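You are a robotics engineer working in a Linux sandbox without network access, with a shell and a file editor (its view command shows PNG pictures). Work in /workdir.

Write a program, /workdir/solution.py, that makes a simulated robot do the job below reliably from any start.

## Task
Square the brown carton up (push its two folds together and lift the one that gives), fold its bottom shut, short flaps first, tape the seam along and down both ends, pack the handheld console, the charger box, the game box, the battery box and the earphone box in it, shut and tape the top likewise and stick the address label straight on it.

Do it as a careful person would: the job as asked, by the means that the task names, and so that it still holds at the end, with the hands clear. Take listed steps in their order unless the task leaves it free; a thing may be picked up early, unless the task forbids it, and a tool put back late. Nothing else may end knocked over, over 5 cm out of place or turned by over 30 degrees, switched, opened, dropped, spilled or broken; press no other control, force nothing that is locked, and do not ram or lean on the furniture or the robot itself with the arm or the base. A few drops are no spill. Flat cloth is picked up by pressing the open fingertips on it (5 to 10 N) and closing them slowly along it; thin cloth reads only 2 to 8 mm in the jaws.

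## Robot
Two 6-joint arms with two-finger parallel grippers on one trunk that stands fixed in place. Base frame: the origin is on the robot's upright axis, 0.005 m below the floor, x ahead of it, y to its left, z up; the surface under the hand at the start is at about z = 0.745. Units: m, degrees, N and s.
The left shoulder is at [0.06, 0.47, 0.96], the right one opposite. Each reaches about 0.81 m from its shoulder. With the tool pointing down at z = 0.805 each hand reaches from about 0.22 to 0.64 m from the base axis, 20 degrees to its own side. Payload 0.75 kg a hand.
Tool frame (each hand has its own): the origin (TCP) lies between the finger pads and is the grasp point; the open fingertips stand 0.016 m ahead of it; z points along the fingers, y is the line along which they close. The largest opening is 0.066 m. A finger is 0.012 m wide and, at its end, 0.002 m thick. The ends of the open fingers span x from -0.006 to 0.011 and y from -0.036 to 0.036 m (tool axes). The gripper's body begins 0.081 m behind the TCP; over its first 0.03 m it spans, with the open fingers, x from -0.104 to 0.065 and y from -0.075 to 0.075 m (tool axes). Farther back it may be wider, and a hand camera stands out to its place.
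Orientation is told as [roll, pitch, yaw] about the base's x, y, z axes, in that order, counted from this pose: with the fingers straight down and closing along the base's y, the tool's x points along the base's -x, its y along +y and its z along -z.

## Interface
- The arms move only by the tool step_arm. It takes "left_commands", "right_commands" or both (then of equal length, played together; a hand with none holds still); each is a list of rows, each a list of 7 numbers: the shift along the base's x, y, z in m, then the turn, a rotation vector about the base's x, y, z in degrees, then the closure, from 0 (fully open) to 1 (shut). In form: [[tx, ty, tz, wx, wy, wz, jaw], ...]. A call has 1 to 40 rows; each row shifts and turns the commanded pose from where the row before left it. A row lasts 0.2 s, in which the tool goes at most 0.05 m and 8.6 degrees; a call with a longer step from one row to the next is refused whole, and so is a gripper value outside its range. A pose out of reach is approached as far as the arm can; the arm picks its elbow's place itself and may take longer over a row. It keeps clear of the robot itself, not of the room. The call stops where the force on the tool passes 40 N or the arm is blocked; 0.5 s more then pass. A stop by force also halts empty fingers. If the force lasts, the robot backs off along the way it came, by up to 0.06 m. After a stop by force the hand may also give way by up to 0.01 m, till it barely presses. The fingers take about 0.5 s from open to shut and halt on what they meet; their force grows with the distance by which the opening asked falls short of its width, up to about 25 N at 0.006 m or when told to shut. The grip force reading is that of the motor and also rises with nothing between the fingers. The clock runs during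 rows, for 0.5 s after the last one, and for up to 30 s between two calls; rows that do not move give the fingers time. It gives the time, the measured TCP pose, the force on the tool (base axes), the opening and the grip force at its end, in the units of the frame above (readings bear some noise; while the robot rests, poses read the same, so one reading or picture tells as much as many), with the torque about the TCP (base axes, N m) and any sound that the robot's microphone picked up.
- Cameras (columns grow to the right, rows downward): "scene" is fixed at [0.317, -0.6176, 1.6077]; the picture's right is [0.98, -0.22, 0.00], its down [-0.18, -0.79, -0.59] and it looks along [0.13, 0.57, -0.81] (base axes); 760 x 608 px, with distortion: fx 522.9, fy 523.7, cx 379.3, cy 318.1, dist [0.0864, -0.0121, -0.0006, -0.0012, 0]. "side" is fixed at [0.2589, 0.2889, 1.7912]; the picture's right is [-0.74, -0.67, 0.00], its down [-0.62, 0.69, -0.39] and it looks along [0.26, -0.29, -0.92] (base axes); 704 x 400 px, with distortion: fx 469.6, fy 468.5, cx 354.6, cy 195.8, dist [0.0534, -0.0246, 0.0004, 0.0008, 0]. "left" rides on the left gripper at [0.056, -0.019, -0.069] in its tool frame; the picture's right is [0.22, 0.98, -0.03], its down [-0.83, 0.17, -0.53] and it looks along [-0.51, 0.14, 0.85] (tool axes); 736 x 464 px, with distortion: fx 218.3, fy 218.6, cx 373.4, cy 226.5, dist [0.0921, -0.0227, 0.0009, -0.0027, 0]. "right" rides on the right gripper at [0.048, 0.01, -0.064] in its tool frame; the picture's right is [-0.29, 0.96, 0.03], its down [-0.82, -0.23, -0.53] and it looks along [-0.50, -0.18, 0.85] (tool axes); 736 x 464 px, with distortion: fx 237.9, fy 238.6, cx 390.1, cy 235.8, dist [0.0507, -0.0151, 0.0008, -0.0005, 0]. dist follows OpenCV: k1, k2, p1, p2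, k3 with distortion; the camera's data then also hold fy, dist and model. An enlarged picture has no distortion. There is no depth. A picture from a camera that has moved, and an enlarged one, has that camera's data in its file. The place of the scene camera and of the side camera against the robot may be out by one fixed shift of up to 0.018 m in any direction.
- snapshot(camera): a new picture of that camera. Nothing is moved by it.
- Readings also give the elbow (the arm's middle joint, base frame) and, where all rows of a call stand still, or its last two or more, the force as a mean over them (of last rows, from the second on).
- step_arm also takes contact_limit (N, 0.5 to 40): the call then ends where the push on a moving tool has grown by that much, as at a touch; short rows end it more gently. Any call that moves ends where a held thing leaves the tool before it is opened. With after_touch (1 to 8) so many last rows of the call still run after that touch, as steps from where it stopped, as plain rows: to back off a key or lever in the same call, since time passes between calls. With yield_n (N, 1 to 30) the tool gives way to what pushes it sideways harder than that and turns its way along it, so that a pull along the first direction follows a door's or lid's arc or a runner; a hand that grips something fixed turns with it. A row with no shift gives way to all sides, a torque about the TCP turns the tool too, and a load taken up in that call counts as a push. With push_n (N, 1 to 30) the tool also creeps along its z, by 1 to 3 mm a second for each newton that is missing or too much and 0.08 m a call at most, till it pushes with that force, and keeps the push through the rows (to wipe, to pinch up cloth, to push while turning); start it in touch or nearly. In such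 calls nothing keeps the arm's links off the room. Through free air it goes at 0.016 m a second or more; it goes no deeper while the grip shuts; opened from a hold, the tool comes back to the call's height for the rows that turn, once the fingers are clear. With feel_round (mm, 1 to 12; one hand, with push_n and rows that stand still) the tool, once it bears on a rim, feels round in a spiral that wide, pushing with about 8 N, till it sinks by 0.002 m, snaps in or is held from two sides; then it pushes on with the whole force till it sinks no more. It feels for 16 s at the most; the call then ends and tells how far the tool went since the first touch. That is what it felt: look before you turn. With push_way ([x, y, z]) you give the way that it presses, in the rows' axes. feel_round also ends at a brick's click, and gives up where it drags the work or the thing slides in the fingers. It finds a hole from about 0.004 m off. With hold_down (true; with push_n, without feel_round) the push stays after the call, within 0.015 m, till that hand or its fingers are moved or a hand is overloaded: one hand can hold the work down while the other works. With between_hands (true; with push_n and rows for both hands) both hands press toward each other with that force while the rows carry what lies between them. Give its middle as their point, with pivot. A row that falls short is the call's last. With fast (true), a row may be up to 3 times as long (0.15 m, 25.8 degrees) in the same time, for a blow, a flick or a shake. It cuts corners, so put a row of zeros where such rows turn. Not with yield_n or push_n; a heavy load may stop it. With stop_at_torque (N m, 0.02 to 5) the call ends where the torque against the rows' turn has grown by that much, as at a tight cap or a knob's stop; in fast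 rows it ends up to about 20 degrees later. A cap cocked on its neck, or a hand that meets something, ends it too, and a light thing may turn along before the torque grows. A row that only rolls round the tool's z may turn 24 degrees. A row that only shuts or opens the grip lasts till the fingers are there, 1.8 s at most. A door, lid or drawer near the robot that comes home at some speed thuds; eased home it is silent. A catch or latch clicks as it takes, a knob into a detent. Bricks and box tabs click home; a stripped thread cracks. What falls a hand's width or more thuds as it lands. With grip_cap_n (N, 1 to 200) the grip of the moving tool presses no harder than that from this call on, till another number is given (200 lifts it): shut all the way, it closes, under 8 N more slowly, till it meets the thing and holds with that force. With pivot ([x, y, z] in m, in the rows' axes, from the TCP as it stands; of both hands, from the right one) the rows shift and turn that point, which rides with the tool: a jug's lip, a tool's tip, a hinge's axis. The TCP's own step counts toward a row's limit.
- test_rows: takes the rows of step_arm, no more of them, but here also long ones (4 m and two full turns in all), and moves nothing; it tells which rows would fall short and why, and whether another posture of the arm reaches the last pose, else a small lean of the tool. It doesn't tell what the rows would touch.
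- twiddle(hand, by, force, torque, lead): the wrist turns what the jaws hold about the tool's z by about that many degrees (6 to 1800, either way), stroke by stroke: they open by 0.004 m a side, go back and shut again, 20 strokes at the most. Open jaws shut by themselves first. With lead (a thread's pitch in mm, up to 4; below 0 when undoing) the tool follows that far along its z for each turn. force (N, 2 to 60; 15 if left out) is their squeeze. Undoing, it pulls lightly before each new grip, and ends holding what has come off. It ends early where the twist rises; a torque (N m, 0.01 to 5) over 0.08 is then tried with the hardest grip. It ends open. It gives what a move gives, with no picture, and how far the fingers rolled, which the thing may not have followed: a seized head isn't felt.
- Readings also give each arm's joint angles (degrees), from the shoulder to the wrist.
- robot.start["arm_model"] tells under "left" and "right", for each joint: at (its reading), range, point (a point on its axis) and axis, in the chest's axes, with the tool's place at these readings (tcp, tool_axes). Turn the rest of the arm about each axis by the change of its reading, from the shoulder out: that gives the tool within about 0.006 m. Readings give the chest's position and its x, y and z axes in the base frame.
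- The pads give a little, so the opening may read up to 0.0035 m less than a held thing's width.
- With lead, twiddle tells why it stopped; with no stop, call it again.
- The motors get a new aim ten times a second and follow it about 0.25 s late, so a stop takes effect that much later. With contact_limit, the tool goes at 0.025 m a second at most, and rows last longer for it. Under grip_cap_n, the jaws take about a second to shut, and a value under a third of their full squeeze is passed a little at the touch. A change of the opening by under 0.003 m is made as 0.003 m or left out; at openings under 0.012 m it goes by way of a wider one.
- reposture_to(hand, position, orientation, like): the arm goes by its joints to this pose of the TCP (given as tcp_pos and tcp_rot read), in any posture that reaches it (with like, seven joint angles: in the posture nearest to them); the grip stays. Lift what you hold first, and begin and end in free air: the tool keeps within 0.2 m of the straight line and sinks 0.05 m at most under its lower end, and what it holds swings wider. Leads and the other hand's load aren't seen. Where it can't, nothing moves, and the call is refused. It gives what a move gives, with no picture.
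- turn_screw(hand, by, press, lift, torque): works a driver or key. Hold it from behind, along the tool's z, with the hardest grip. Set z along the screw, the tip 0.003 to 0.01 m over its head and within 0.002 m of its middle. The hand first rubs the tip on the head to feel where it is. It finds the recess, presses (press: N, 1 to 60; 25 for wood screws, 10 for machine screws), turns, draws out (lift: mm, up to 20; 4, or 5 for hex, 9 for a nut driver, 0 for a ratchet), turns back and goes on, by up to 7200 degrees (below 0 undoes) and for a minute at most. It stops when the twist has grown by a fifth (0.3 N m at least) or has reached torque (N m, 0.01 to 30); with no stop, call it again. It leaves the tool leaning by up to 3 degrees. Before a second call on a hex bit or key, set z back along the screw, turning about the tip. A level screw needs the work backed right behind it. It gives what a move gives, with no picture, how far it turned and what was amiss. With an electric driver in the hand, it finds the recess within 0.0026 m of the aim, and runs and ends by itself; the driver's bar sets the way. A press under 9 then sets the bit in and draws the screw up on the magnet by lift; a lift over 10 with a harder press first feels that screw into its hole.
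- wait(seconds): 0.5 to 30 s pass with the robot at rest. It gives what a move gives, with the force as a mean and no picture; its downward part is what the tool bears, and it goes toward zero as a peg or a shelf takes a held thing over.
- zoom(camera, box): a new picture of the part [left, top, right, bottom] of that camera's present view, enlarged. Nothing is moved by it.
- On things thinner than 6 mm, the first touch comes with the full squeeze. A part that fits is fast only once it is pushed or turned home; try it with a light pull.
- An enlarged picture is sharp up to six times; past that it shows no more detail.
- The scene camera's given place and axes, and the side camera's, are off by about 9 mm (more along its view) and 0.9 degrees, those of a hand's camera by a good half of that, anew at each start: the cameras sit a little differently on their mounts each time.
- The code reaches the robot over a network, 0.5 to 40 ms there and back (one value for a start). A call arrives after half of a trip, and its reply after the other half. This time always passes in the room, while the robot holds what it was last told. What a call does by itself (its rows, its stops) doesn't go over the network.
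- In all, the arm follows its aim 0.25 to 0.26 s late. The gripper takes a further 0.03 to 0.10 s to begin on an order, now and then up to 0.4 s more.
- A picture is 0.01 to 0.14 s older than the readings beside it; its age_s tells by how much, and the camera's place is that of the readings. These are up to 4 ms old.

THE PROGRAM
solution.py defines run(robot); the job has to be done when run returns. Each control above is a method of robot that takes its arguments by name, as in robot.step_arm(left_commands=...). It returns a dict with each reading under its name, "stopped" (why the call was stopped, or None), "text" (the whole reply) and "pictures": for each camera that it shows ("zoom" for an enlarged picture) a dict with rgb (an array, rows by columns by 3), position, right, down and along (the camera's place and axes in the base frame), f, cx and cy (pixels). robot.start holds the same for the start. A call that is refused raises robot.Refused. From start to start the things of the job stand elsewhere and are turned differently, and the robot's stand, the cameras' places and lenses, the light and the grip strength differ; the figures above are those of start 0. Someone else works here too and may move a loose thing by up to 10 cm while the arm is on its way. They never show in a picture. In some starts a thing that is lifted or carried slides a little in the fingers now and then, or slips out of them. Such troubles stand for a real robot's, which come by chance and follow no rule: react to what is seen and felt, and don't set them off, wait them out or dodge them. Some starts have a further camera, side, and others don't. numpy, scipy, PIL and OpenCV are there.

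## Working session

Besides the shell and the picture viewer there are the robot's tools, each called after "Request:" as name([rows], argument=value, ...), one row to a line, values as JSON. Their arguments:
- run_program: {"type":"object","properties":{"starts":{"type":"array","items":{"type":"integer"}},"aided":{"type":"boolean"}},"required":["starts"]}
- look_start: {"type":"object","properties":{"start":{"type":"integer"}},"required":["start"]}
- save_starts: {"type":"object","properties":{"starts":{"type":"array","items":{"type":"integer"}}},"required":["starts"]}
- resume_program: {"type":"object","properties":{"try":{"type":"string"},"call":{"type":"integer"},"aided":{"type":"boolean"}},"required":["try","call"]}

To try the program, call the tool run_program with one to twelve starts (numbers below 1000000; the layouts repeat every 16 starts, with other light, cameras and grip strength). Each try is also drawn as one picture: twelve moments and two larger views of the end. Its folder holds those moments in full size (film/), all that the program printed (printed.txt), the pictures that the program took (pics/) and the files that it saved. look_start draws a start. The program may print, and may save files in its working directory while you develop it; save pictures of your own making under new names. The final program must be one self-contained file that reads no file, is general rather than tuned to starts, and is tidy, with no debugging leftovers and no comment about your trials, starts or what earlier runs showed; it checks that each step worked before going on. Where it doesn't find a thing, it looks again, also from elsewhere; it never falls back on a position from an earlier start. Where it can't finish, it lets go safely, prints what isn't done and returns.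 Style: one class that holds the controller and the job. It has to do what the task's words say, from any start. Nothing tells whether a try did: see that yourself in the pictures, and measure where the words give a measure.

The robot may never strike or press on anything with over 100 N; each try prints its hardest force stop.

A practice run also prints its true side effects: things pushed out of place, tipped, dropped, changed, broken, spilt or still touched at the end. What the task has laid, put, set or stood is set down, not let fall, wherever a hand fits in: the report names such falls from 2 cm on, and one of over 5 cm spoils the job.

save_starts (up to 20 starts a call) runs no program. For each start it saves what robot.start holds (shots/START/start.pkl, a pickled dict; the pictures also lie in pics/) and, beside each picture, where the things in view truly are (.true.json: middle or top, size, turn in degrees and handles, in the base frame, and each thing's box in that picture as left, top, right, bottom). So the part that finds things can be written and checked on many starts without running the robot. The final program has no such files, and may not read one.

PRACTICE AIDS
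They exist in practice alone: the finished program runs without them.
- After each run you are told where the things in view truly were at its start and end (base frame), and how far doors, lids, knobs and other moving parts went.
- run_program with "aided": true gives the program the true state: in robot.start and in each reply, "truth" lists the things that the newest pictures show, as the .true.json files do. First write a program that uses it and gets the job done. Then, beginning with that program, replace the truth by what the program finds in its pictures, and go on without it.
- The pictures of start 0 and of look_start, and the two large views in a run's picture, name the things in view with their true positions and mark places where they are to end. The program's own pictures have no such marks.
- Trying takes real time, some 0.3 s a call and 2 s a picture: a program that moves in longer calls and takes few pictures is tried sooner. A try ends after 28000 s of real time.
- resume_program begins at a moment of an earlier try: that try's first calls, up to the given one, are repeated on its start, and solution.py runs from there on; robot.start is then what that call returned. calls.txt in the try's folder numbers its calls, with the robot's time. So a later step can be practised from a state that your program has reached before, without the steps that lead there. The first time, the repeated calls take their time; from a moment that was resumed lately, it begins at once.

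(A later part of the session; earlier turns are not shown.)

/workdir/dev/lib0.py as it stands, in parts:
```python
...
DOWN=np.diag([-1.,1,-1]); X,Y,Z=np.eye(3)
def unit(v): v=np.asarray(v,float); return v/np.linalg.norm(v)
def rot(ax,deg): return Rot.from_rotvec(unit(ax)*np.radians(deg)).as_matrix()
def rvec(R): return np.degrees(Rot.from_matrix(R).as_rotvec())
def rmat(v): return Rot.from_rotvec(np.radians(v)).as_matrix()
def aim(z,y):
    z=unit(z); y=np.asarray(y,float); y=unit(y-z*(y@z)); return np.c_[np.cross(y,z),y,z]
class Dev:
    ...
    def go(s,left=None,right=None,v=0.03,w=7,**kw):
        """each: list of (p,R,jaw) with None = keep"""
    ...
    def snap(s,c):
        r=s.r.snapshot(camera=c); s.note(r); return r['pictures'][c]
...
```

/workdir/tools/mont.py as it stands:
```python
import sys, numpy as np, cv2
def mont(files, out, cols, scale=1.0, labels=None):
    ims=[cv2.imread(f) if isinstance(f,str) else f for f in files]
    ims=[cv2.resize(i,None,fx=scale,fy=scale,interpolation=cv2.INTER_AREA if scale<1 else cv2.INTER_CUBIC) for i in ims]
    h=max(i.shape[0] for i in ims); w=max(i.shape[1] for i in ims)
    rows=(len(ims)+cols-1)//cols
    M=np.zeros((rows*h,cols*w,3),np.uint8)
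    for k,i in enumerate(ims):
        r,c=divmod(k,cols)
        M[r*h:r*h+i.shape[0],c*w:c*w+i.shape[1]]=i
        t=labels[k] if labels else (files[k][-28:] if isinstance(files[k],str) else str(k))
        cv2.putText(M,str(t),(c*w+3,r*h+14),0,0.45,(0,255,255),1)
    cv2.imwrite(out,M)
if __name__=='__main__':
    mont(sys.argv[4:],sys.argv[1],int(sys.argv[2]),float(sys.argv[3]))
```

Request:
run_program(starts=[9], aided=true)

```text
start 9: the program ran to its end; ended at 35 s after 31 calls; force stops 3, the hardest at 40 N; side effects: none; picture: runs/003_start9/film.png
truly, at the start (base frame, m): brown carton middle [0.445, 0.083, 0.742], turned -89.0 degrees; handheld console middle [0.365, 0.463, 0.758], turned -125.0 degrees; brown carton inside top [0.4, 0.082, 0.819], turned -89.0 degrees; charger box middle [0.446, 0.345, 0.766], turned 147.0 degrees; game box middle [0.476, 0.452, 0.758], turned -5.0 degrees; battery box middle [0.55, 0.344, 0.759], turned -125.0 degrees; earphone box middle [0.582, 0.459, 0.762], turned -120.0 degrees; address label middle [0.39, -0.376, 0.823], turned -91.0 degrees; brown carton back bottom flap middle [0.359, -0.069, 0.751], turned to 0.0 degrees (shut 90.0, open 0.0); brown carton right bottom flap middle [0.363, -0.104, 0.744], turned to -0.0 degrees (shut 90.0, open 0.0); brown carton back wall middle [0.448, -0.067, 0.751], turned to 178.0 degrees (shut 90.0, open 0.0); brown carton front bottom flap middle [0.356, 0.081, 0.742], turned to 0.0 degrees (shut 90.0, open 0.0); brown carton right wall middle [0.448, -0.102, 0.744], turned to 2.0 degrees (shut 90.0, open 0.0); brown carton left bottom flap middle [0.359, 0.116, 0.748], turned to 0.0 degrees (shut 90.0, open 0.0); brown carton left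 wall middle [0.444, 0.118, 0.748], turned to 2.0 degrees (shut 90.0, open 0.0); brown carton back top flap middle [0.536, -0.065, 0.751], turned to 0.0 degrees (shut 90.0, open 0.0)
truly, at the end (base frame, m): brown carton middle [0.445, 0.083, 0.742], turned -89.0 degrees; handheld console middle [0.365, 0.463, 0.758], turned -125.0 degrees; brown carton inside top [0.4, 0.082, 0.819], turned -89.0 degrees; charger box middle [0.448, 0.347, 0.766], turned 147.0 degrees; game box middle [0.476, 0.452, 0.758], turned -5.0 degrees; battery box middle [0.55, 0.344, 0.759], turned -125.0 degrees; earphone box middle [0.582, 0.459, 0.762], turned -120.0 degrees; address label middle [0.39, -0.376, 0.823], turned -91.0 degrees; brown carton left wall middle [0.444, 0.118, 0.748], turned to 2.0 degrees (shut 90.0, open 0.0); brown carton left top flap middle [0.529, 0.12, 0.748], turned to 0.0 degrees (shut 90.0, open 0.0); brown carton left bottom flap middle [0.359, 0.116, 0.748], turned to 0.0 degrees (shut 90.0, open 0.0); brown carton front top flap middle [0.533, 0.085, 0.742], turned to 0.0 degrees (shut 90.0, open 0.0); brown carton front bottom flap middle [0.356, 0.081, 0.742], turned to 0.0 degrees (shut 90.0, open 0.0); brown carton right wall middle [0.448, -0.102, 0.744], turned to 2.0 degrees (shut 90.0, open 0.0); brown carton back wall middle [0.448, -0.067, 0.751], turned to 178.0 degrees (shut 90.0, open 0.0); red tape gun middle [0.429, -0.242, 0.777], turned -23.0 degrees
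truly, parts that move: brown carton back bottom flap turns from 90 (shut) to 0 (open) degrees: 0 at the start, 0 to 0 on the way, 0 at the end; brown carton right bottom flap turns from 90 (shut) to 0 (open) degrees: -0 at the start, -0 to -0 on the way, -0 at the end; brown carton back wall turns from 90 (shut) to 0 (open) degrees: 178 at the start, 178 to 178 on the way, 178 at the end; brown carton front bottom flap turns from 90 (shut) to 0 (open) degrees: 0 at the start, 0 to 0 on the way, 0 at the end; brown carton right wall turns from 90 (shut) to 0 (open) degrees: 2 at the start, 2 to 2 on the way, 2 at the end; brown carton left bottom flap turns from 90 (shut) to 0 (open) degrees: 0 at the start, 0 to 0 on the way, 0 at the end; brown carton left wall turns from 90 (shut) to 0 (open) degrees: 2 at the start, 2 to 2 on the way, 2 at the end; brown carton back top flap turns from 90 (shut) to 0 (open) degrees: 0 at the start, 0 to 0 on the way, 0 at the end
0.4, -0.3] w 0.066 q [  19   38  107   68   41 -127]
a45 t25.1 r [ 0.4468 -0.1403  0.8321] err [ -2.   -5.4 -17.7] [-0.8  0.9 -0. ] F [-0.3, -0.2, -4.3] w 0.066 q [  28   33   98   54   45 -101]
 {'rightW': 2.0, 'leftW': 2.0, 'backW': 178.0, 'rightB': -0.0, 'leftT': 0.0, 'leftB': 0.0, 'rightT': -0.0} ([0.445, 0.083, 0.742], -89.0, 0)
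 {'rightW': 2.0, 'leftW': 2.0, 'backW': 178.0, 'rightB': -0.0, 'leftT': 0.0, 'leftB': 0.0, 'rightT': -0.0} ([0.445, 0.083, 0.742], -89.0, 0)
  !! ['stops so far: 3, the hardest at 40 N']
a60 t27.3 l [0.4422 0.2086 0.7579] err [0. 0. 0.] [0. 0. 0.] F [-0.8, -0.2, 0.0] w 0.066 q [  19   38  107   68   41 -127]
a60 t27.3 r [ 0.4467 -0.1105  0.8537] err [ -1.6  -4.2 -18. ] [-1.   0.8 -0.1] F [0.0, -1.3, -5.1] w 0.066 q [ 31  32  93  50  46 -93]
 {'leftW': 2.0, 'rightW': 2.0, 'backW': 178.0, 'leftT': 0.0, 'leftB': 0.0, 'rightB': -0.0, 'backB': 0.0, 'rightT': -0.0} ([0.445, 0.083, 0.742], -89.0, 0)
  !! ['stops so far: 3, the hardest at 40 N']
a75 t29.5 l [0.4422 0.2086 0.7579] err [0. 0. 0.] [0. 0. 0.] F [-1.5, 0.5, -0.2] w 0.066 q [  19   38  107   68   41 -127]
a75 t29.5 r [ 0.4485 -0.0767  0.8808] err [ 0.8 -3.7 -4.7] [-0.3 -0.5 -0. ] F [-5.4, -3.0, -0.7] w 0.066 q [ 34  32  87  47  46 -86]
 {'leftW': 2.0, 'leftT': 0.0, 'backW': 178.0, 'leftB': 0.0, 'rightW': 2.0, 'backB': 0.0, 'frontT': 0.0, 'backT': 0.0} ([0.445, 0.083, 0.742], -89.0, 0)
  !! ['stops so far: 3, the hardest at 40 N']
a90 t31.6 l [0.4422 0.2086 0.7579] err [0. 0. 0.] [0. 0. 0.] F [-0.5, -0.1, -0.1] w 0.066 q [  19   38  107   68   41 -127]
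a90 t31.6 r [ 0.45   -0.0397  0.891 ] err [ 2.9 -2.4  0.8] [ 0. -1. -0.] F [-7.2, -6.3, 1.3] w 0.066 q [ 38  35  80  44  47 -80]
 {'leftW': 2.0, 'leftT': 0.0, 'leftB': 0.0, 'backW': 178.0, 'frontT': 0.0, 'rightW': 2.0, 'frontB': 0.0, 'backB': 0.0} ([0.445, 0.083, 0.742], -89.0, 0)
 {'leftW': 2.0, 'leftT': 0.0, 'leftB': 0.0, 'backW': 178.0, 'frontT': 0.0, 'rightW': 2.0, 'frontB': 0.0, 'backB': 0.0} ([0.445, 0.083, 0.742], -89.0, 0)
 {'leftW': 2.0, 'leftT': 0.0, 'leftB': 0.0, 'backW': 178.0, 'frontT': 0.0, 'rightW': 2.0, 'frontB': 0.0, 'backB': 0.0} ([0.445, 0.083, 0.742], -89.0, 0)
  !! ['stops so far: 3, the hardest at 40 N']
 {'leftW': 2.0, 'leftT': 0.0, 'leftB': 0.0, 'frontT': 0.0, 'frontB': 0.0, 'rightW': 2.0, 'backW': 178.0} ([0.445, 0.083, 0.742], -89.0, 0)
 {'leftW': 2.0, 'leftT': 0.0, 'leftB': 0.0, 'frontT': 0.0, 'frontB': 0.0, 'rightW': 2.0, 'backW': 178.0} ([0.445, 0.083, 0.742], -89.0, 0)
real 41.30036449432373 34.5
```

```bash
cd /workdir; R=$(ls -d runs/* | tail -1); cat $R/printed.txt; ls $R/pics
```

```text
still t0.8 r [ 0.3525 -0.0292  0.9572] err [0.  0.1 0. ] [0. 0. 0.] F [3.7, 5.7, 2.7] w 0.066 q [56 38 52  0 91 56]
still t1.5 r [ 0.3525 -0.0292  0.9572] err [0.  0.1 0. ] [0. 0. 0.] F [3.6, 6.2, 3.2] w 0.066 q [56 38 52  0 91 56]
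still t2.3 r [ 0.3525 -0.0292  0.9572] err [0.  0.1 0. ] [0. 0. 0.] F [4.1, 6.3, 2.2] w 0.066 q [56 38 52  0 91 56]
above t5.6 l [0.4354 0.2359 0.8306] err [-7.   2.6 -1.6] [-0.2  1.1 -0. ] F [-6.0, 1.3, 1.6] w 0.066 q [  16   26  111   58   48 -115]
above t5.6 r [ 0.4445 -0.216   0.8412] err [-5.7  1.3  9. ] [0.1 1.6 0.6] F [-6.6, -2.8, 1.5] w 0.066 q [  18   28  105   54   50 -111]
real 3.5857536792755127
h0.030 t7.4 l [0.4362 0.2258 0.7814] err [-6.4  2.5 -0.8] [-0.5  1.3 -0. ] F [-6.4, 2.2, 3.2] w 0.066 q [  17   34  110   64   44 -123]
h0.030 t7.4 r [ 0.4527 -0.1979  0.8127] err [ 2.6  9.4 30.5] [ 2.3 -1.2  1.9] F [-5.0, 0.4, 18.2] w 0.066 q [  19   33  104   61   47 -119]
h0.020 t8.1 l [0.4367 0.2255 0.7708] err [-5.9  2.2 -1.4] [-0.5  1.3 -0. ] F [-6.3, 2.6, 3.1] w 0.066 q [  17   36  109   66   43 -125]
h0.020 t8.1 r [ 0.4539 -0.1969  0.8112] err [ 3.8 10.4 39. ] [ 2.8 -2.1  2.3] F [-11.6, -0.2, 26.7] w 0.065 q [  19   34  104   62   47 -121]
h0.015 t8.9 l [0.4373 0.2249 0.7676] err [-5.3  1.6  0.4] [-0.5  1.1  0. ] F [-4.7, 2.1, 3.3] w 0.066 q [  17   36  109   66   43 -126]
h0.015 t8.9 r [ 0.4549 -0.1951  0.8102] err [ 4.8 12.2 43. ] [ 3.2 -2.7  2.6] F [-12.1, -0.1, 30.0] w 0.065 q [  19   34  104   63   47 -122]
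h0.010 t9.6 l [0.4367 0.2252 0.7621] err [-5.9  1.9 -0.1] [-0.3  1.2 -0.1] F [-7.7, 2.6, 4.2] w 0.066 q [  17   37  109   66   43 -126]
h0.010 t9.6 r [ 0.4556 -0.1925  0.8091] err [ 5.5 14.8 46.9] [ 3.5 -3.   3.1] F [-14.6, 0.5, 32.3] w 0.065 q [  19   34  103   63   47 -123]
  !! ['stops so far: 1, the hardest at 40 N', 'stopped in row 1 (right hand): the force on the tool passed its limit at 40 N (the readings are from after the stop); the commanded pose is now the measured one']
  STOP stopped in row 1 (right hand): the force on the tool passed its limit at 40 N (the readings are from after the stop); the commanded pose is now the measured one
h0.005 t10.7 l [0.4359 0.2249 0.7588] err [0. 0. 0.] [0. 0. 0.] F [-0.8, -0.1, -1.5] w 0.066 q [  17   38  109   67   43 -127]
h0.005 t10.7 r [ 0.4556 -0.1918  0.8094] err [0. 0. 0.] [0. 0. 0.] F [-4.5, -1.6, 4.4] w 0.0658 q [  19   34  103   64   47 -123]
  !! ['stops so far: 1, the hardest at 40 N']
h0.000 t12.4 l [0.441  0.2241 0.759 ] err [-1.6  0.8  6.8] [-0.2 -0.1 -0. ] F [-5.6, 2.5, 4.1] w 0.066 q [  17   38  109   68   42 -128]
h0.000 t12.4 r [ 0.4631 -0.1881  0.8008] err [13.  19.2 48.6] [ 3.4 -6.2  2.5] F [-7.7, 2.8, 34.2] w 0.065 q [  20   35  103   67   44 -128]
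  !! ['stops so far: 2, the hardest at 40 N', 'stopped in row 1 (right hand): the force on the tool passed its limit at 40 N (the readings are from after the stop); the commanded pose is now the measured one']
  STOP stopped in row 1 (right hand): the force on the tool passed its limit at 40 N (the readings are from after the stop); the commanded pose is now the measured one
h-0.005 t13.4 l [0.4415 0.2231 0.7552] err [0. 0. 0.] [0. 0. 0.] F [0.1, -0.9, 1.5] w 0.0658 q [  17   38  108   68   42 -128]
h-0.005 t13.4 r [ 0.4627 -0.1873  0.8003] err [0. 0. 0.] [0. 0. 0.] F [-3.3, -0.7, 1.8] w 0.066 q [  20   35  103   67   44 -128]
real 14.783745527267456
real 16.790199041366577
  !! ['stops so far: 3, the hardest at 40 N', 'stopped in row 11 (right hand): the force on the tool passed its limit at 40 N (the readings are from after the stop); the commanded pose is now the measured one']
  STOP stopped in row 11 (right hand): the force on the tool passed its limit at 40 N (the readings are from after the stop); the commanded pose is now the measured one
in t16.5 l [0.4422 0.2086 0.7579] err [0. 0. 0.] [0. 0. 0.] F [-1.2, -0.8, 0.1] w 0.066 q [  19   38  107   68   41 -127]
in t16.5 r [ 0.4657 -0.1785  0.7953] err [0. 0. 0.] [0. 0. 0.] F [-4.6, -2.2, 3.7] w 0.066 q [  22   36  102   66   42 -122]
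 {'rightW': 2.0, 'leftW': 2.0, 'backW': 178.0, 'rightT': -0.0, 'leftT': 0.0, 'leftB': 0.0, 'rightB': -0.0} ([0.445, 0.083, 0.742], -89.0, 0)
  !! ['stops so far: 3, the hardest at 40 N']
a5 t18.7 l [0.4422 0.2086 0.7579] err [0. 0. 0.] [0. 0. 0.] F [-0.6, -0.7, -0.2] w 0.066 q [  19   38  107   68   41 -127]
a5 t18.7 r [ 0.4636 -0.1753  0.7897] err [14.1 -0.6 25.4] [ 1.6 -4.1  0.1] F [-2.6, -6.4, 21.3] w 0.066 q [  22   37  101   65   41 -122]
 {'rightW': 2.0, 'leftW': 2.0, 'backW': 178.0, 'rightT': -0.0, 'rightB': -0.0, 'leftT': 0.0, 'leftB': 0.0} ([0.445, 0.083, 0.742], -89.0, 0)
  !! ['stops so far: 3, the hardest at 40 N']
a10 t19.8 l [0.4422 0.2086 0.7579] err [0. 0. 0.] [0. 0. 0.] F [-0.4, -0.9, -0.5] w 0.066 q [  19   38  107   68   41 -127]
a10 t19.8 r [ 0.4613 -0.1732  0.7892] err [11.8 -0.  13. ] [ 0.9 -3.2  0. ] F [3.7, 0.3, 7.9] w 0.066 q [  23   37  101   64   41 -120]
 {'rightW': 2.0, 'leftW': 2.0, 'backW': 178.0, 'rightT': -0.0, 'rightB': -0.0, 'leftT': 0.0, 'leftB': 0.0} ([0.445, 0.083, 0.742], -89.0, 0)
 {'rightW': 2.0, 'leftW': 2.0, 'backW': 178.0, 'rightT': -0.0, 'rightB': -0.0, 'leftT': 0.0, 'leftB': 0.0} ([0.445, 0.083, 0.742], -89.0, 0)
  !! ['stops so far: 3, the hardest at 40 N']
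a20 t21.4 l [0.4422 0.2086 0.7579] err [0. 0. 0.] [0. 0. 0.] F [-0.7, 0.4, 0.4] w 0.066 q [  19   38  107   68   41 -127]
a20 t21.4 r [ 0.4513 -0.1694  0.7899] err [ 1.9 -2.5 -9.5] [-0.2 -0.2 -0.2] F [8.2, 2.9, -4.6] w 0.066 q [  24   37  101   61   42 -114]
 {'rightW': 2.0, 'leftW': 2.0, 'backW': 178.0, 'rightB': -0.0, 'rightT': -0.0, 'leftT': 0.0, 'leftB': 0.0} ([0.445, 0.083, 0.742], -89.0, 0)
  !! ['stops so far: 3, the hardest at 40 N']
a30 t23.0 l [0.4422 0.2086 0.7579] err [0. 0. 0.] [0. 0. 0.] F [-0.8, -0.5, -0.5] w 0.066 q [  19   38  107   68   41 -127]
a30 t23.0 r [ 0.4464 -0.1625  0.8053] err [ -2.8  -5.7 -15.9] [-0.7  0.9 -0.1] F [-1.5, -1.7, -4.5] w 0.066 q [  25   35  101   58   44 -109]
 {'rightW': 2.0, 'leftW': 2.0, 'backW': 178.0, 'rightB': -0.0, 'leftT': 0.0, 'rightT': -0.0, 'leftB': 0.0} ([0.445, 0.083, 0.742], -89.0, 0)
  !! ['stops so far: 3, the hardest at 40 N']
a45 t25.1 l [0.4422 0.2086 0.7579] err [0. 0. 0.] [0. 0. 0.] F [-0.9, 0.4, -0.3] w 0.066 q [  19   38  107   68   41 -127]
a45 t25.1 r [ 0.4468 -0.1403  0.8321] err [ -2.   -5.4 -17.7] [-0.8  0.9 -0. ] F [-0.3, -0.2, -4.3] w 0.066 q [  28   33   98   54   45 -101]
 {'rightW': 2.0, 'leftW': 2.0, 'backW': 178.0, 'rightB': -0.0, 'leftT': 0.0, 'leftB': 0.0, 'rightT': -0.0} ([0.445, 0.083, 0.742], -89.0, 0)
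 {'rightW': 2.0, 'leftW': 2.0, 'backW': 178.0, 'rightB': -0.0, 'leftT': 0.0, 'leftB': 0.0, 'rightT': -0.0} ([0.445, 0.083, 0.742], -89.0, 0)
  !! ['stops so far: 3, the hardest at 40 N']
a60 t27.3 l [0.4422 0.2086 0.7579] err [0. 0. 0.] [0. 0. 0.] F [-0.8, -0.2, 0.0] w 0.066 q [  19   38  107   68   41 -127]
a60 t27.3 r [ 0.4467 -0.1105  0.8537] err [ -1.6  -4.2 -18. ] [-1.   0.8 -0.1] F [0.0, -1.3, -5.1] w 0.066 q [ 31  32  93  50  46 -93]
 {'leftW': 2.0, 'rightW': 2.0, 'backW': 178.0, 'leftT': 0.0, 'leftB': 0.0, 'rightB': -0.0, 'backB': 0.0, 'rightT': -0.0} ([0.445, 0.083, 0.742], -89.0, 0)
  !! ['stops so far: 3, the hardest at 40 N']
a75 t29.5 l [0.4422 0.2086 0.7579] err [0. 0. 0.] [0. 0. 0.] F [-1.5, 0.5, -0.2] w 0.066 q [  19   38  107   68   41 -127]
a75 t29.5 r [ 0.4485 -0.0767  0.8808] err [ 0.8 -3.7 -4.7] [-0.3 -0.5 -0. ] F [-5.4, -3.0, -0.7] w 0.066 q [ 34  32  87  47  46 -86]
 {'leftW': 2.0, 'leftT': 0.0, 'backW': 178.0, 'leftB': 0.0, 'rightW': 2.0, 'backB': 0.0, 'frontT': 0.0, 'backT': 0.0} ([0.445, 0.083, 0.742], -89.0, 0)
  !! ['stops so far: 3, the hardest at 40 N']
a90 t31.6 l [0.4422 0.2086 0.7579] err [0. 0. 0.] [0. 0. 0.] F [-0.5, -0.1, -0.1] w 0.066 q [  19   38  107   68   41 -127]
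a90 t31.6 r [ 0.45   -0.0397  0.891 ] err [ 2.9 -2.4  0.8] [ 0. -1. -0.] F [-7.2, -6.3, 1.3] w 0.066 q [ 38  35  80  44  47 -80]
 {'leftW': 2.0, 'leftT': 0.0, 'leftB': 0.0, 'backW': 178.0, 'frontT': 0.0, 'rightW': 2.0, 'frontB': 0.0, 'backB': 0.0} ([0.445, 0.083, 0.742], -89.0, 0)
 {'leftW': 2.0, 'leftT': 0.0, 'leftB': 0.0, 'backW': 178.0, 'frontT': 0.0, 'rightW': 2.0, 'frontB': 0.0, 'backB': 0.0} ([0.445, 0.083, 0.742], -89.0, 0)
 {'leftW': 2.0, 'leftT': 0.0, 'leftB': 0.0, 'backW': 178.0, 'frontT': 0.0, 'rightW': 2.0, 'frontB': 0.0, 'backB': 0.0} ([0.445, 0.083, 0.742], -89.0, 0)
  !! ['stops so far: 3, the hardest at 40 N']
 {'leftW': 2.0, 'leftT': 0.0, 'leftB': 0.0, 'frontT': 0.0, 'frontB': 0.0, 'rightW': 2.0, 'backW': 178.0} ([0.445, 0.083, 0.742], -89.0, 0)
 {'leftW': 2.0, 'leftT': 0.0, 'leftB': 0.0, 'frontT': 0.0, 'frontB': 0.0, 'rightW': 2.0, 'backW': 178.0} ([0.445, 0.083, 0.742], -89.0, 0)
real 41.30036449432373 34.5
000_left.json
000_left.png
000_right.json
000_right.png
000_scene.json
000_scene.png
000_side.json
000_side.png
014_left.json
014_left.png
015_right.json
015_right.png
016_zoom.json
016_zoom.png
021_zoom.json
021_zoom.png
026_zoom.json
026_zoom.png
031_zoom.json
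031_zoom.png
032_left.json
032_left.png
033_right.json
033_right.png
034_side.json
034_side.png
037_zoom.json
037_zoom.png
```

```bash
cd /workdir; P=runs/003_start9/pics; python3 tools/mont.py tmp/m.png 2 1.0 $P/014_left.png $P/015_right.png $P/016_zoom.png $P/031_zoom.png; python3 -c "import mujoco; print(mujoco.__version__)"
```

```text
3.10.0
```

View /workdir/tmp/m.png

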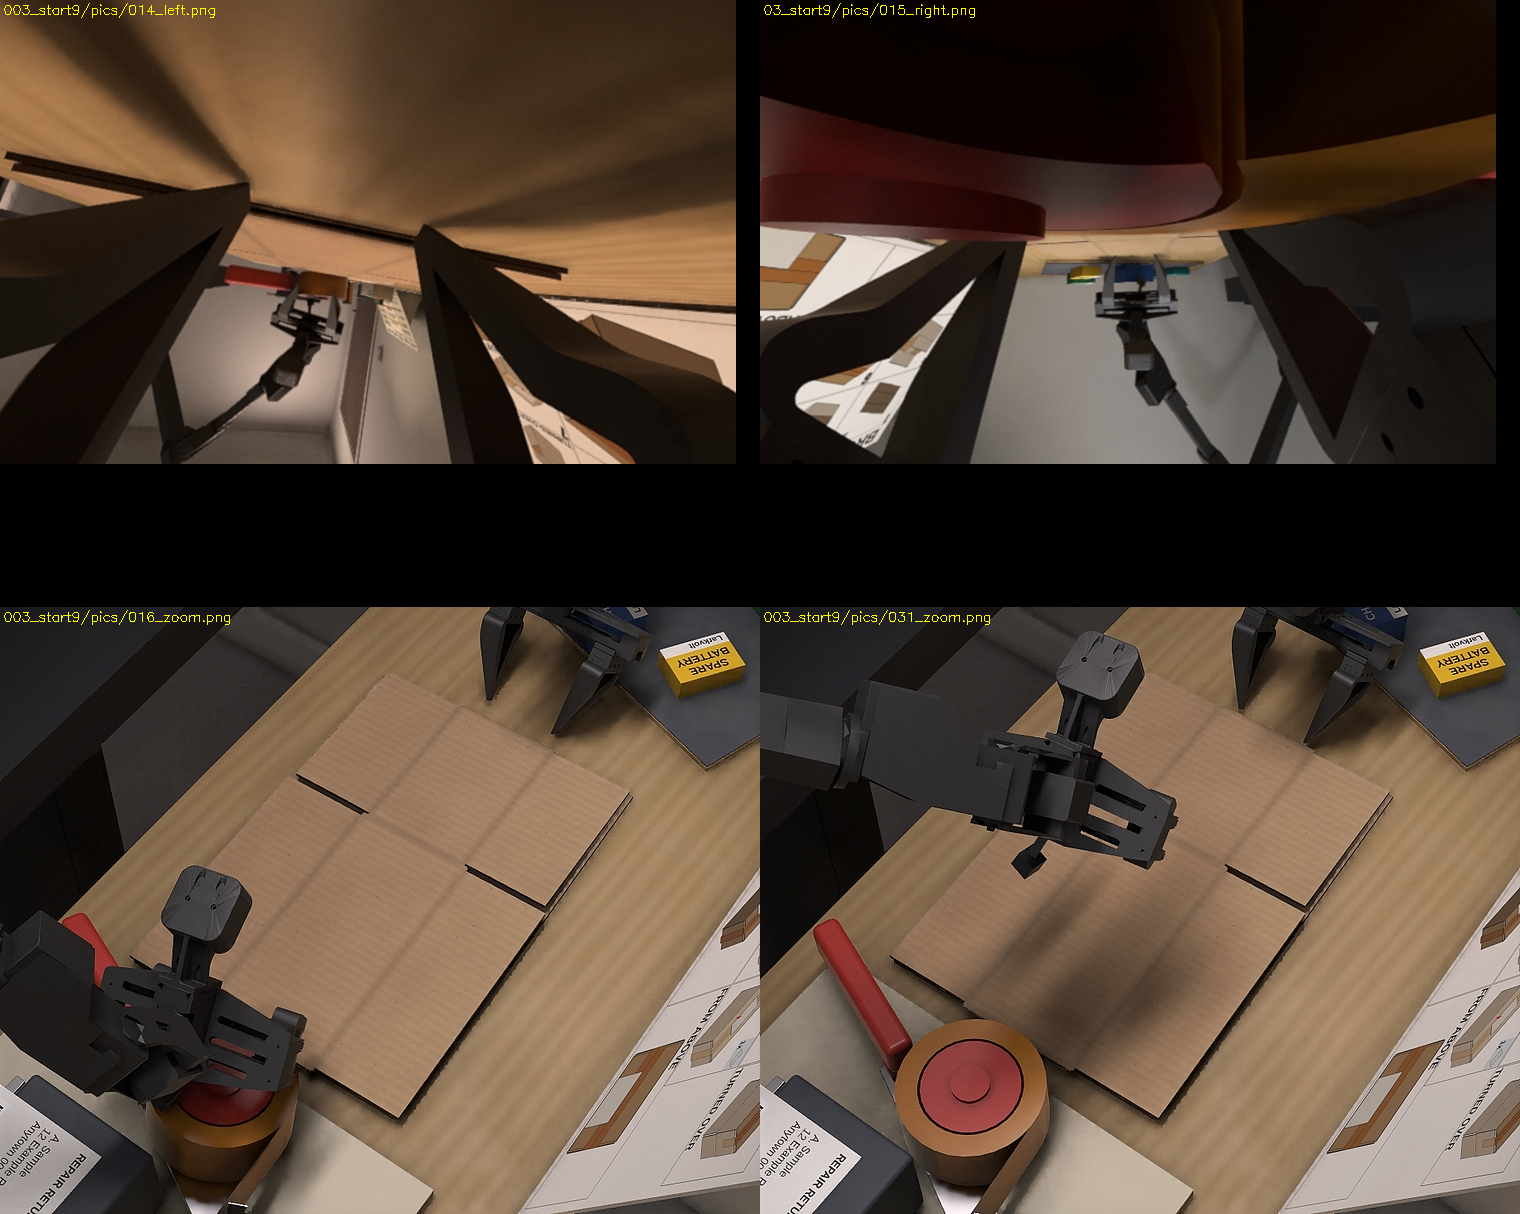

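```bash
cd /workdir
cat >> dev/lib0.py <<'EOF'
import builtins
_LOG=open('log.txt','w')
def print(*a,**k): builtins.print(*a,**k,file=_LOG,flush=True)
EOF
cat > dev/e2.py <<'EOF'
def run(robot):
    d=Dev(robot); rng=np.random.default_rng(1); rec=[]
    def log(pics=None):
        rec.append(dict(cmd=dict(d.cmd),last={k:v for k,v in d.last.items() if k not in('pictures',)},pics=pics))
    for i in range(16):
        tg={}
        for h,sg in (('left',1),('right',-1)):
            p=np.array([rng.uniform(.3,.5),sg*rng.uniform(.14,.33),rng.uniform(.92,1.05)])
            out=unit([p[0]-.06,p[1]-sg*.47,0]); out=rot(Z,rng.uniform(-40,40))@out; t=np.radians(rng.uniform(0,45))
            R=aim(-Z*np.cos(t)+out*np.sin(t),np.cross(Z,out)); R=R@rot(Z,rng.uniform(-60,60))
            tg[h]=(p,R)
        d.go(**tg,v=0.04,w=8); log()
        d.go(left=(None,None),right=(None,None))
        log({h:d.snap(h) for h in ('left','right')})
        for k in range(3):
            d.go(**{h:(d.cmd[h][0]+rng.normal(0,.012,3),rmat(rng.normal(0,2,3))@d.cmd[h][1]) for h in tg},v=0.01); log()
    d.go(left=([.25,.5,1.15],DOWN),right=([.25,-.5,1.15],DOWN))
    log({h:d.snap(h) for h in ('scene','side')})
    pickle.dump(dict(rec=rec,start=robot.start,T=d.T),open('rec.pkl','wb'))
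    print(time.time()-d.t0,d.last['time'])
EOF
cat dev/lib0.py dev/e2.py > solution.py
```

```text
(no output)
```

Request:
run_program(starts=[9,8], aided=true)

```text
start 9: the program ran to its end; ended at 109 s after 115 calls; force stops 0; side effects: none; picture: runs/004_start9/film.png
truly, at the start (base frame, m): brown carton middle [0.445, 0.083, 0.742], turned -89.0 degrees; handheld console middle [0.365, 0.463, 0.758], turned -125.0 degrees; brown carton inside top [0.4, 0.082, 0.819], turned -89.0 degrees; charger box middle [0.446, 0.345, 0.766], turned 147.0 degrees; game box middle [0.476, 0.452, 0.758], turned -5.0 degrees; battery box middle [0.55, 0.344, 0.759], turned -125.0 degrees; earphone box middle [0.582, 0.459, 0.762], turned -120.0 degrees; address label middle [0.39, -0.376, 0.823], turned -91.0 degrees; brown carton back bottom flap middle [0.359, -0.069, 0.751], turned to 0.0 degrees (shut 90.0, open 0.0); brown carton right bottom flap middle [0.363, -0.104, 0.744], turned to -0.0 degrees (shut 90.0, open 0.0); brown carton back wall middle [0.448, -0.067, 0.751], turned to 178.0 degrees (shut 90.0, open 0.0); brown carton front bottom flap middle [0.356, 0.081, 0.742], turned to 0.0 degrees (shut 90.0, open 0.0); brown carton right wall middle [0.448, -0.102, 0.744], turned to 2.0 degrees (shut 90.0, open 0.0); brown carton left bottom flap middle [0.359, 0.116, 0.748], turned to 0.0 degrees (shut 90.0, open 0.0); brown carton left wall middle [0.444, 0.118, 0.748], turned to 2.0 degrees (shut 90.0, open 0.0); brown carton back top flap middle [0.536, -0.065, 0.751], turned to 0.0 degrees (shut 90.0, open 0.0)
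truly, at the end (base frame, m): handheld console middle [0.365, 0.463, 0.758], turned -125.0 degrees; brown carton inside top [0.4, 0.082, 0.819], turned -89.0 degrees; charger box middle [0.446, 0.345, 0.766], turned 147.0 degrees; game box middle [0.476, 0.452, 0.758], turned -5.0 degrees; battery box middle [0.55, 0.344, 0.759], turned -125.0 degrees; earphone box middle [0.582, 0.459, 0.762], turned -120.0 degrees; address label middle [0.39, -0.376, 0.823], turned -91.0 degrees; label feeder middle [0.416, -0.376, 0.786], turned -91.0 degrees
truly, parts that move: brown carton back bottom flap turns from 90 (shut) to 0 (open) degrees: 0 at the start, 0 to 0 on the way, 0 at the end; brown carton right bottom flap turns from 90 (shut) to 0 (open) degrees: -0 at the start, -0 to -0 on the way, -0 at the end; brown carton back wall turns from 90 (shut) to 0 (open) degrees: 178 at the start, 178 to 178 on the way, 178 at the end; brown carton front bottom flap turns from 90 (shut) to 0 (open) degrees: 0 at the start, 0 to 0 on the way, 0 at the end; brown carton right wall turns from 90 (shut) to 0 (open) degrees: 2 at the start, 2 to 2 on the way, 2 at the end; brown carton left bottom flap turns from 90 (shut) to 0 (open) degrees: 0 at the start, 0 to 0 on the way, 0 at the end; brown carton left wall turns from 90 (shut) to 0 (open) degrees: 2 at the start, 2 to 2 on the way, 2 at the end; brown carton back top flap turns from 90 (shut) to 0 (open) degrees: 0 at the start, 0 to 0 on the way, 0 at the end

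start 8: the program ran to its end; ended at 107 s after 115 calls; force stops 0; side effects: none; picture: runs/004_start8/film.png
truly, at the start (base frame, m): brown carton middle [0.452, 0.12, 0.748], turned -93.0 degrees; handheld console middle [0.583, 0.411, 0.764], turned -120.0 degrees; brown carton inside top [0.407, 0.122, 0.825], turned -93.0 degrees; charger box middle [0.527, 0.51, 0.771], turned -109.0 degrees; game box middle [0.475, 0.414, 0.763], turned -74.0 degrees; battery box middle [0.435, 0.529, 0.764], turned 3.0 degrees; earphone box middle [0.363, 0.417, 0.767], turned -28.0 degrees; address label middle [0.435, -0.358, 0.83], turned -85.0 degrees; label feeder middle [0.461, -0.356, 0.792], turned -85.0 degrees; red plug middle [0.616, -0.725, 0.752], turned -18.0 degrees; black plug middle [0.647, -0.707, 0.752], turned 57.0 degrees; black job board middle [0.473, 0.452, 0.751], turned 73.0 degrees; cream job board middle [0.495, -0.295, 0.751], turned -85.0 degrees; white plug middle [0.716, -0.669, 0.752], turned 1.0 degrees; red tape gun middle [0.484, -0.235, 0.784], turned 5.0 degrees; brown carton left bottom flap middle [0.369, 0.16, 0.755], turned to 0.0 degrees (shut 90.0, open 0.0)
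truly, at the end (base frame, m): handheld console middle [0.583, 0.411, 0.764], turned -120.0 degrees; brown carton inside top [0.407, 0.122, 0.825], turned -93.0 degrees; charger box middle [0.527, 0.51, 0.771], turned -109.0 degrees; game box middle [0.475, 0.414, 0.763], turned -74.0 degrees; battery box middle [0.435, 0.529, 0.764], turned 3.0 degrees; earphone box middle [0.363, 0.417, 0.767], turned -28.0 degrees; address label middle [0.435, -0.358, 0.83], turned -85.0 degrees; label feeder middle [0.461, -0.356, 0.792], turned -85.0 degrees
truly, parts that move: brown carton left bottom flap turns from 90 (shut) to 0 (open) degrees: 0 at the start, 0 to 0 on the way, 0 at the end; brown carton left wall turns from 90 (shut) to 0 (open) degrees: 2 at the start, 2 to 2 on the way, 2 at the end; brown carton front bottom flap turns from 90 (shut) to 0 (open) degrees: 0 at the start, 0 to 0 on the way, 0 at the end; brown carton right wall turns from 90 (shut) to 0 (open) degrees: 2 at the start, 2 to 2 on the way, 2 at the end; brown carton left top flap turns from 90 (shut) to 0 (open) degrees: 0 at the start, 0 to 0 on the way, 0 at the end; brown carton front top flap turns from 90 (shut) to 0 (open) degrees: 0 at the start, 0 to 0 on the way, 0 at the end; brown carton right bottom flap turns from 90 (shut) to 0 (open) degrees: -0 at the start, -0 to -0 on the way, -0 at the end; brown carton back wall turns from 90 (shut) to 0 (open) degrees: 178 at the start, 178 to 178 on the way, 178 at the end
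```

```bash
cd /workdir; ls runs; R=$(ls -d runs/* | tail -1); ls -la $R; cat runs/00[45]*/log.txt; df -h . | tail -1
```

```text
002_start0
003_start9
004_start8
004_start9
total 40032
drwxr-xr-x 4 agent agent     4096 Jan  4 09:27 .
drwxr-xr-x 6 agent agent     4096 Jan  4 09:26 ..
-rw-r--r-- 1 agent agent     2194 Jan  1  1970 calls.txt
drwxr-xr-x 2 agent agent     4096 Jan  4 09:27 film
-rw-r--r-- 1 agent agent  1231976 Jan  1  1970 film.png
-rw-r--r-- 1 agent agent       25 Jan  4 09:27 log.txt
drwxr-xr-x 2 agent agent     4096 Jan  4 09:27 pics
-rw-r--r-- 1 agent agent        0 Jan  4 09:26 printed.txt
-rw-r--r-- 1 agent agent 39725447 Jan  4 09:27 rec.pkl
-rw-r--r-- 1 agent agent     4911 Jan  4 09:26 solution.py
102.24113488197327 106.6
104.11109828948975 108.9
/dev/vda        252G  1.6G   80G   2% /
```

```bash
cd /workdir; cat > dev/kin.py <<'EOF'
SH={'left':np.array([.06,.47,.96]),'right':np.array([.06,-.47,.96])}
SG={'left':np.array([-1,1,1,-1,1,-1.]),'right':np.ones(6)}
LO=np.array([-175,-104,2,-175,-105,-175.]); HI=np.array([175,70,178,175,126,175.])
def Rz(a): c,s=np.cos(np.radians(a)),np.sin(np.radians(a)); return np.array([[c,-s,0],[s,c,0],[0,0,1]])
def Ry(a): c,s=np.cos(np.radians(a)),np.sin(np.radians(a)); return np.array([[c,0,s],[0,1,0],[-s,0,c]])
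def fk(h,q,full=False):
    A=Rz(q[0])@Ry(q[1]); e=SH[h]+A@[.06,0,.3]; B=A@Ry(q[2]); w=e+.3*B[:,2]; R=B@Rz(q[3])@Ry(q[4])@Rz(q[5])
    return (w+.1997*R[:,2],R,e,w) if full else (w+.1997*R[:,2],R)
def ik(h,p,R,near=None):
    w=p-.1997*R[:,2]-SH[h]; r=np.hypot(w[0],w[1]); D=np.linalg.norm(w); a=np.hypot(.06,.3); o=np.degrees(np.arctan2(.06,.3))
    c=(D*D-a*a-.09)/(2*a*.3)
    if c>1: return None
    b=np.arccos(c); q0=np.degrees(np.arctan2(w[1],w[0])); q1=np.degrees(np.arctan2(r,w[2])-np.arctan2(.3*np.sin(b),a+.3*np.cos(b)))-o; q2=np.degrees(b)+o
    M=(Rz(q0)@Ry(q1+q2)).T@R
    q4=np.degrees(np.arccos(np.clip(M[2,2],-1,1))); q3=np.degrees(np.arctan2(M[1,2],M[0,2])); q5=np.degrees(np.arctan2(M[2,1],-M[2,0]))
    A=np.array([q0,q1,q2,q3,q4,q5]); wrap=lambda x:(x+180)%360-180
    B=np.array([q0,q1,q2,wrap(q3+180),-q4,wrap(q5+180)])
    if near is None: return A
    return min((A,B),key=lambda x:np.abs(x-near).sum())
def joints(r,h): return np.array(r[h+'_joint angles'])[[0,1,3,4,5,6]]*SG[h]
def jac(h,q):
    p,R=fk(h,q); J=np.zeros((6,6))
    for i in range(6):
        dq=np.array(q,float); dq[i]+=1e-3; p2,R2=fk(h,dq); J[:3,i]=(p2-p)/np.radians(1e-3); J[3:,i]=rvec(R2@R.T)/1e-3
    return J
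EOF
cat > tools/base.py <<'EOF'
import re
src=open('/workdir/dev/lib0.py').read().split('import builtins')[0]
exec(src); exec(open('/workdir/dev/kin.py').read())
EOF
cat > tmp/a.py <<'EOF'
exec(open('/workdir/tools/base.py').read())
np.set_printoptions(precision=2)
for run in ('004_start9','004_start8'):
  D=pickle.load(open(f'/workdir/runs/{run}/rec.pkl','rb'))
  for h in ('left','right'):
    prev=None;E=[];S=[];Q=[];TAU=[]
    for i,r in enumerate(D['rec'][:-1]):
        L=r['last']; q=joints(L,h); qc=ik(h,*r['cmd'][h],q); p,R=fk(h,q)
        tau=jac(h,q).T@np.r_[L[h+'_wrist_force'],L[h+'_moment']]
        if prev is not None:
            if run=='004_start9' and h=='right' and i<21: print(i%5,np.round((p-L[h+'_tcp_pos'])*1000,1),'dqc',qc-prev,'err',q-qc,'tau',tau)
            E.append(q-qc);S.append(q-pq);Q.append(q);TAU.append(tau)
        prev=qc;pq=q
    E,S,Q,TAU=map(np.array,(E,S,Q,TAU))
    for j in range(6):
        m=np.abs(S[:,j])>0.25
        g=np.array([jac(h,q)[2,j] for q in Q])
        A=np.c_[np.sign(S[m,j]),g[m],np.ones(m.sum())]; x=np.linalg.lstsq(A,E[m,j],rcond=None)[0]
        print(run,h,j,x,'res %.2f'%np.std(A@x-E[m,j]),'kp',np.polyfit(np.radians(E[:,j]),TAU[:,j],1))
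EOF
python3 tmp/a.py
```

```text
004_start9 left 0 [-0.14  0.   -0.04] res 0.26 kp [0.86 0.  ]
004_start9 left 1 [-0.88 -5.46 -1.73] res 0.28 kp [-8.42  0.35]
004_start9 left 2 [-0.41  0.09 -0.03] res 0.40 kp [185.75   0.72]
004_start9 left 3 [-0.34  2.7  -0.25] res 0.45 kp [ 0.29 -0.02]
004_start9 left 4 [-0.16  0.62  0.58] res 0.37 kp [-57.86   0.87]
004_start9 left 5 [-0.24  0.    0.18] res 0.51 kp [-0.26  0.  ]
1 [-0.   0.7 -0.8] dqc [0. 0. 0. 0. 0. 0.] err [-0.32  1.66 -1.16  0.79  0.14 -1.66] tau [ 1.14  0.38 -2.48 -0.1  -1.71  0.02]
2 [ 0.5  0.4 -0.4] dqc [-0.36 -1.18  0.65  3.31  1.16 -4.61] err [-0.26  1.53 -1.2   0.58 -0.21 -1.15] tau [ 1.09  0.53 -2.16 -0.05 -1.85 -0.01]
3 [ 0.4 -0.3  0. ] dqc [-5.84  1.1  -1.08  7.06 -4.73 -8.5 ] err [-0.12  0.44 -0.12  0.62  0.21 -0.95] tau [ 0.53  0.8   1.    0.24  0.44 -0.02]
4 [0.2 0.1 0.2] dqc [-1.15 -1.09  1.71  0.1  -0.69  0.08] err [-0.07  1.13 -0.53  0.72  0.11 -1.13] tau [ 1.18 -0.14 -2.63  0.06 -1.58  0.01]
0 [ 0.2 -0.2  0.3] dqc [  -9.77  -29.18   20.24   35.11   16.85 -123.88] err [-1.09  1.91 -2.77  1.21  3.06 -0.75] tau [-0.12  0.12 -2.22  0.26 -1.69  0.03]
1 [ 0.8 -0.4 -0.1] dqc [0. 0. 0. 0. 0. 0.] err [-1.09  1.91 -2.77  1.21  3.16 -0.75] tau [-0.1   0.02 -2.03  0.19 -1.51 -0.02]
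2 [ 0.7 -0.1 -0. ] dqc [ 0.62  3.1   1.06  1.53 -2.32  0.37] err [-1.12  0.21 -2.73  0.68  3.78 -0.72] tau [-0.03 -0.92 -0.98  0.01  0.12 -0.05]
3 [-0.1  0.2 -0.1] dqc [ 0.35 -3.3   1.45 -1.79 -1.97  2.8 ] err [-1.47  1.71 -2.68  1.77  4.05 -1.82] tau [-0.6  -0.21 -2.32  0.02 -1.22 -0.03]
4 [ 0.1 -0.2 -0.1] dqc [ 0.36  2.79 -2.53 -1.35  0.73  5.68] err [-1.32 -0.08 -1.45  1.42  3.02 -1.5 ] tau [-0.15  0.68  2.57 -0.4   1.12 -0.01]
0 [ 0.1  0.3 -0. ] dqc [ -0.65  24.01 -17.35 -12.13   1.72 116.52] err [ 0.32 -1.09 -0.   -0.05  0.3  -0.32] tau [ 0.15  0.63  2.4  -0.04  1.2  -0.06]
1 [0.4 0.4 0. ] dqc [0. 0. 0. 0. 0. 0.] err [ 0.32 -0.99 -0.1  -0.05  0.3  -0.22] tau [ 0.04  0.48  2.37 -0.03  1.23 -0.03]
2 [ 0.2  0.1 -0.1] dqc [-0.11 -0.7   2.92  0.28 -4.47 -1.61] err [ 0.23 -0.29 -0.42 -0.02  0.58  0.5 ] tau [ 0.46 -0.5  -1.95  0.24 -0.9   0.01]
3 [0.6 0.7 0.1] dqc [ 2.6  -1.21  3.66 -1.76 -2.62  2.21] err [ 0.03  0.43 -0.48  0.14  0.7   0.29] tau [ 0.04 -0.14 -2.42  0.05 -1.54  0.02]
4 [0.4 0.2 0.1] dqc [-3.38 -0.75  3.93  4.   -4.49 -5.08] err [ 0.22  0.47 -0.72 -0.26  0.98  0.57] tau [ 0.15  0.17 -2.33  0.08 -1.4   0.01]
0 [ 0.1  0.5 -0.3] dqc [ 25.5   -7.09  -5.67 -28.68   1.52 -38.  ] err [-0.88  1.07 -0.55  2.62  0.96 -2.12] tau [-0.19  1.86  1.36  0.25  0.3   0.05]
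1 [-0.1  0.6 -0.3] dqc [0. 0. 0. 0. 0. 0.] err [-0.78  1.07 -0.65  2.52  0.96 -2.12] tau [-0.28  1.93  1.83  0.26  0.54  0.04]
2 [0.5 0.6 0. ] dqc [-2.73  1.18 -0.33  3.31 -1.97 -4.77] err [-0.45 -0.11 -0.91  2.11  1.33 -2.35] tau [ 0.04  0.48  1.67  0.21  1.02 -0.02]
3 [ 0.5 -0.1 -0.1] dqc [ 0.77  0.79  3.61 -3.45 -4.67  6.96] err [-1.01 -0.9  -1.33  3.36  1.   -3.81] tau [-0.07 -1.25 -1.6  -0.2  -0.37  0.03]
4 [ 0.3  0.1 -0.1] dqc [-1.98 -0.74  4.   -4.12 -5.55  1.81] err [-0.43 -0.16 -1.23  3.68  1.16 -3.82] tau [ 0.17 -0.22 -1.79 -0.19 -0.84 -0.  ]
0 [ 0.1  0.  -0.8] dqc [-13.35  -3.83  -0.65  42.38  -5.56  -8.65] err [-0.28  0.67 -0.67  1.69  1.31 -1.68] tau [ 0.19  0.22 -1.82  0.13 -0.95 -0.03]
004_start9 right 0 [-0.2   0.   -0.32] res 0.40 kp [23.4   0.13]
004_start9 right 1 [-1.07  1.21  0.46] res 0.64 kp [2.02 0.42]
004_start9 right 2 [-0.56 -1.41 -1.13] res 0.80 kp [82.27  1.15]
004_start9 right 3 [-0.21 -6.36  1.14] res 0.94 kp [-0.98  0.05]
004_start9 right 4 [-0.25 12.98  1.96] res 1.13 kp [-24.19   0.54]
004_start9 right 5 [-0.31  0.   -1.  ] res 1.05 kp [-0.28 -0.  ]
004_start8 left 0 [-0.14  0.   -0.04] res 0.22 kp [29.19  0.11]
004_start8 left 1 [-0.91 -3.95 -1.05] res 0.35 kp [2.37 0.26]
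004_start8 left 2 [-0.41  1.32  0.39] res 0.34 kp [159.92   0.6 ]
004_start8 left 3 [-0.26 -1.73 -0.02] res 0.41 kp [ 1.72 -0.  ]
004_start8 left 4 [-0.25 -0.01  0.51] res 0.40 kp [-48.8    0.74]
004_start8 left 5 [-0.28  0.    0.09] res 0.52 kp [-0.29 -0.  ]
004_start8 right 0 [-0.21  0.    0.11] res 0.38 kp [14.35 -0.06]
004_start8 right 1 [-1.   -3.09 -0.78] res 0.30 kp [0.19 0.42]
004_start8 right 2 [-0.62 -3.39 -1.33] res 0.30 kp [189.91   0.69]
004_start8 right 3 [-0.34  4.6  -0.76] res 1.02 kp [0.43 0.06]
004_start8 right 4 [-0.43  7.6   0.89] res 0.42 kp [-35.42   0.46]
004_start8 right 5 [-0.54  0.    0.59] res 1.07 kp [-0.3  0. ]
```

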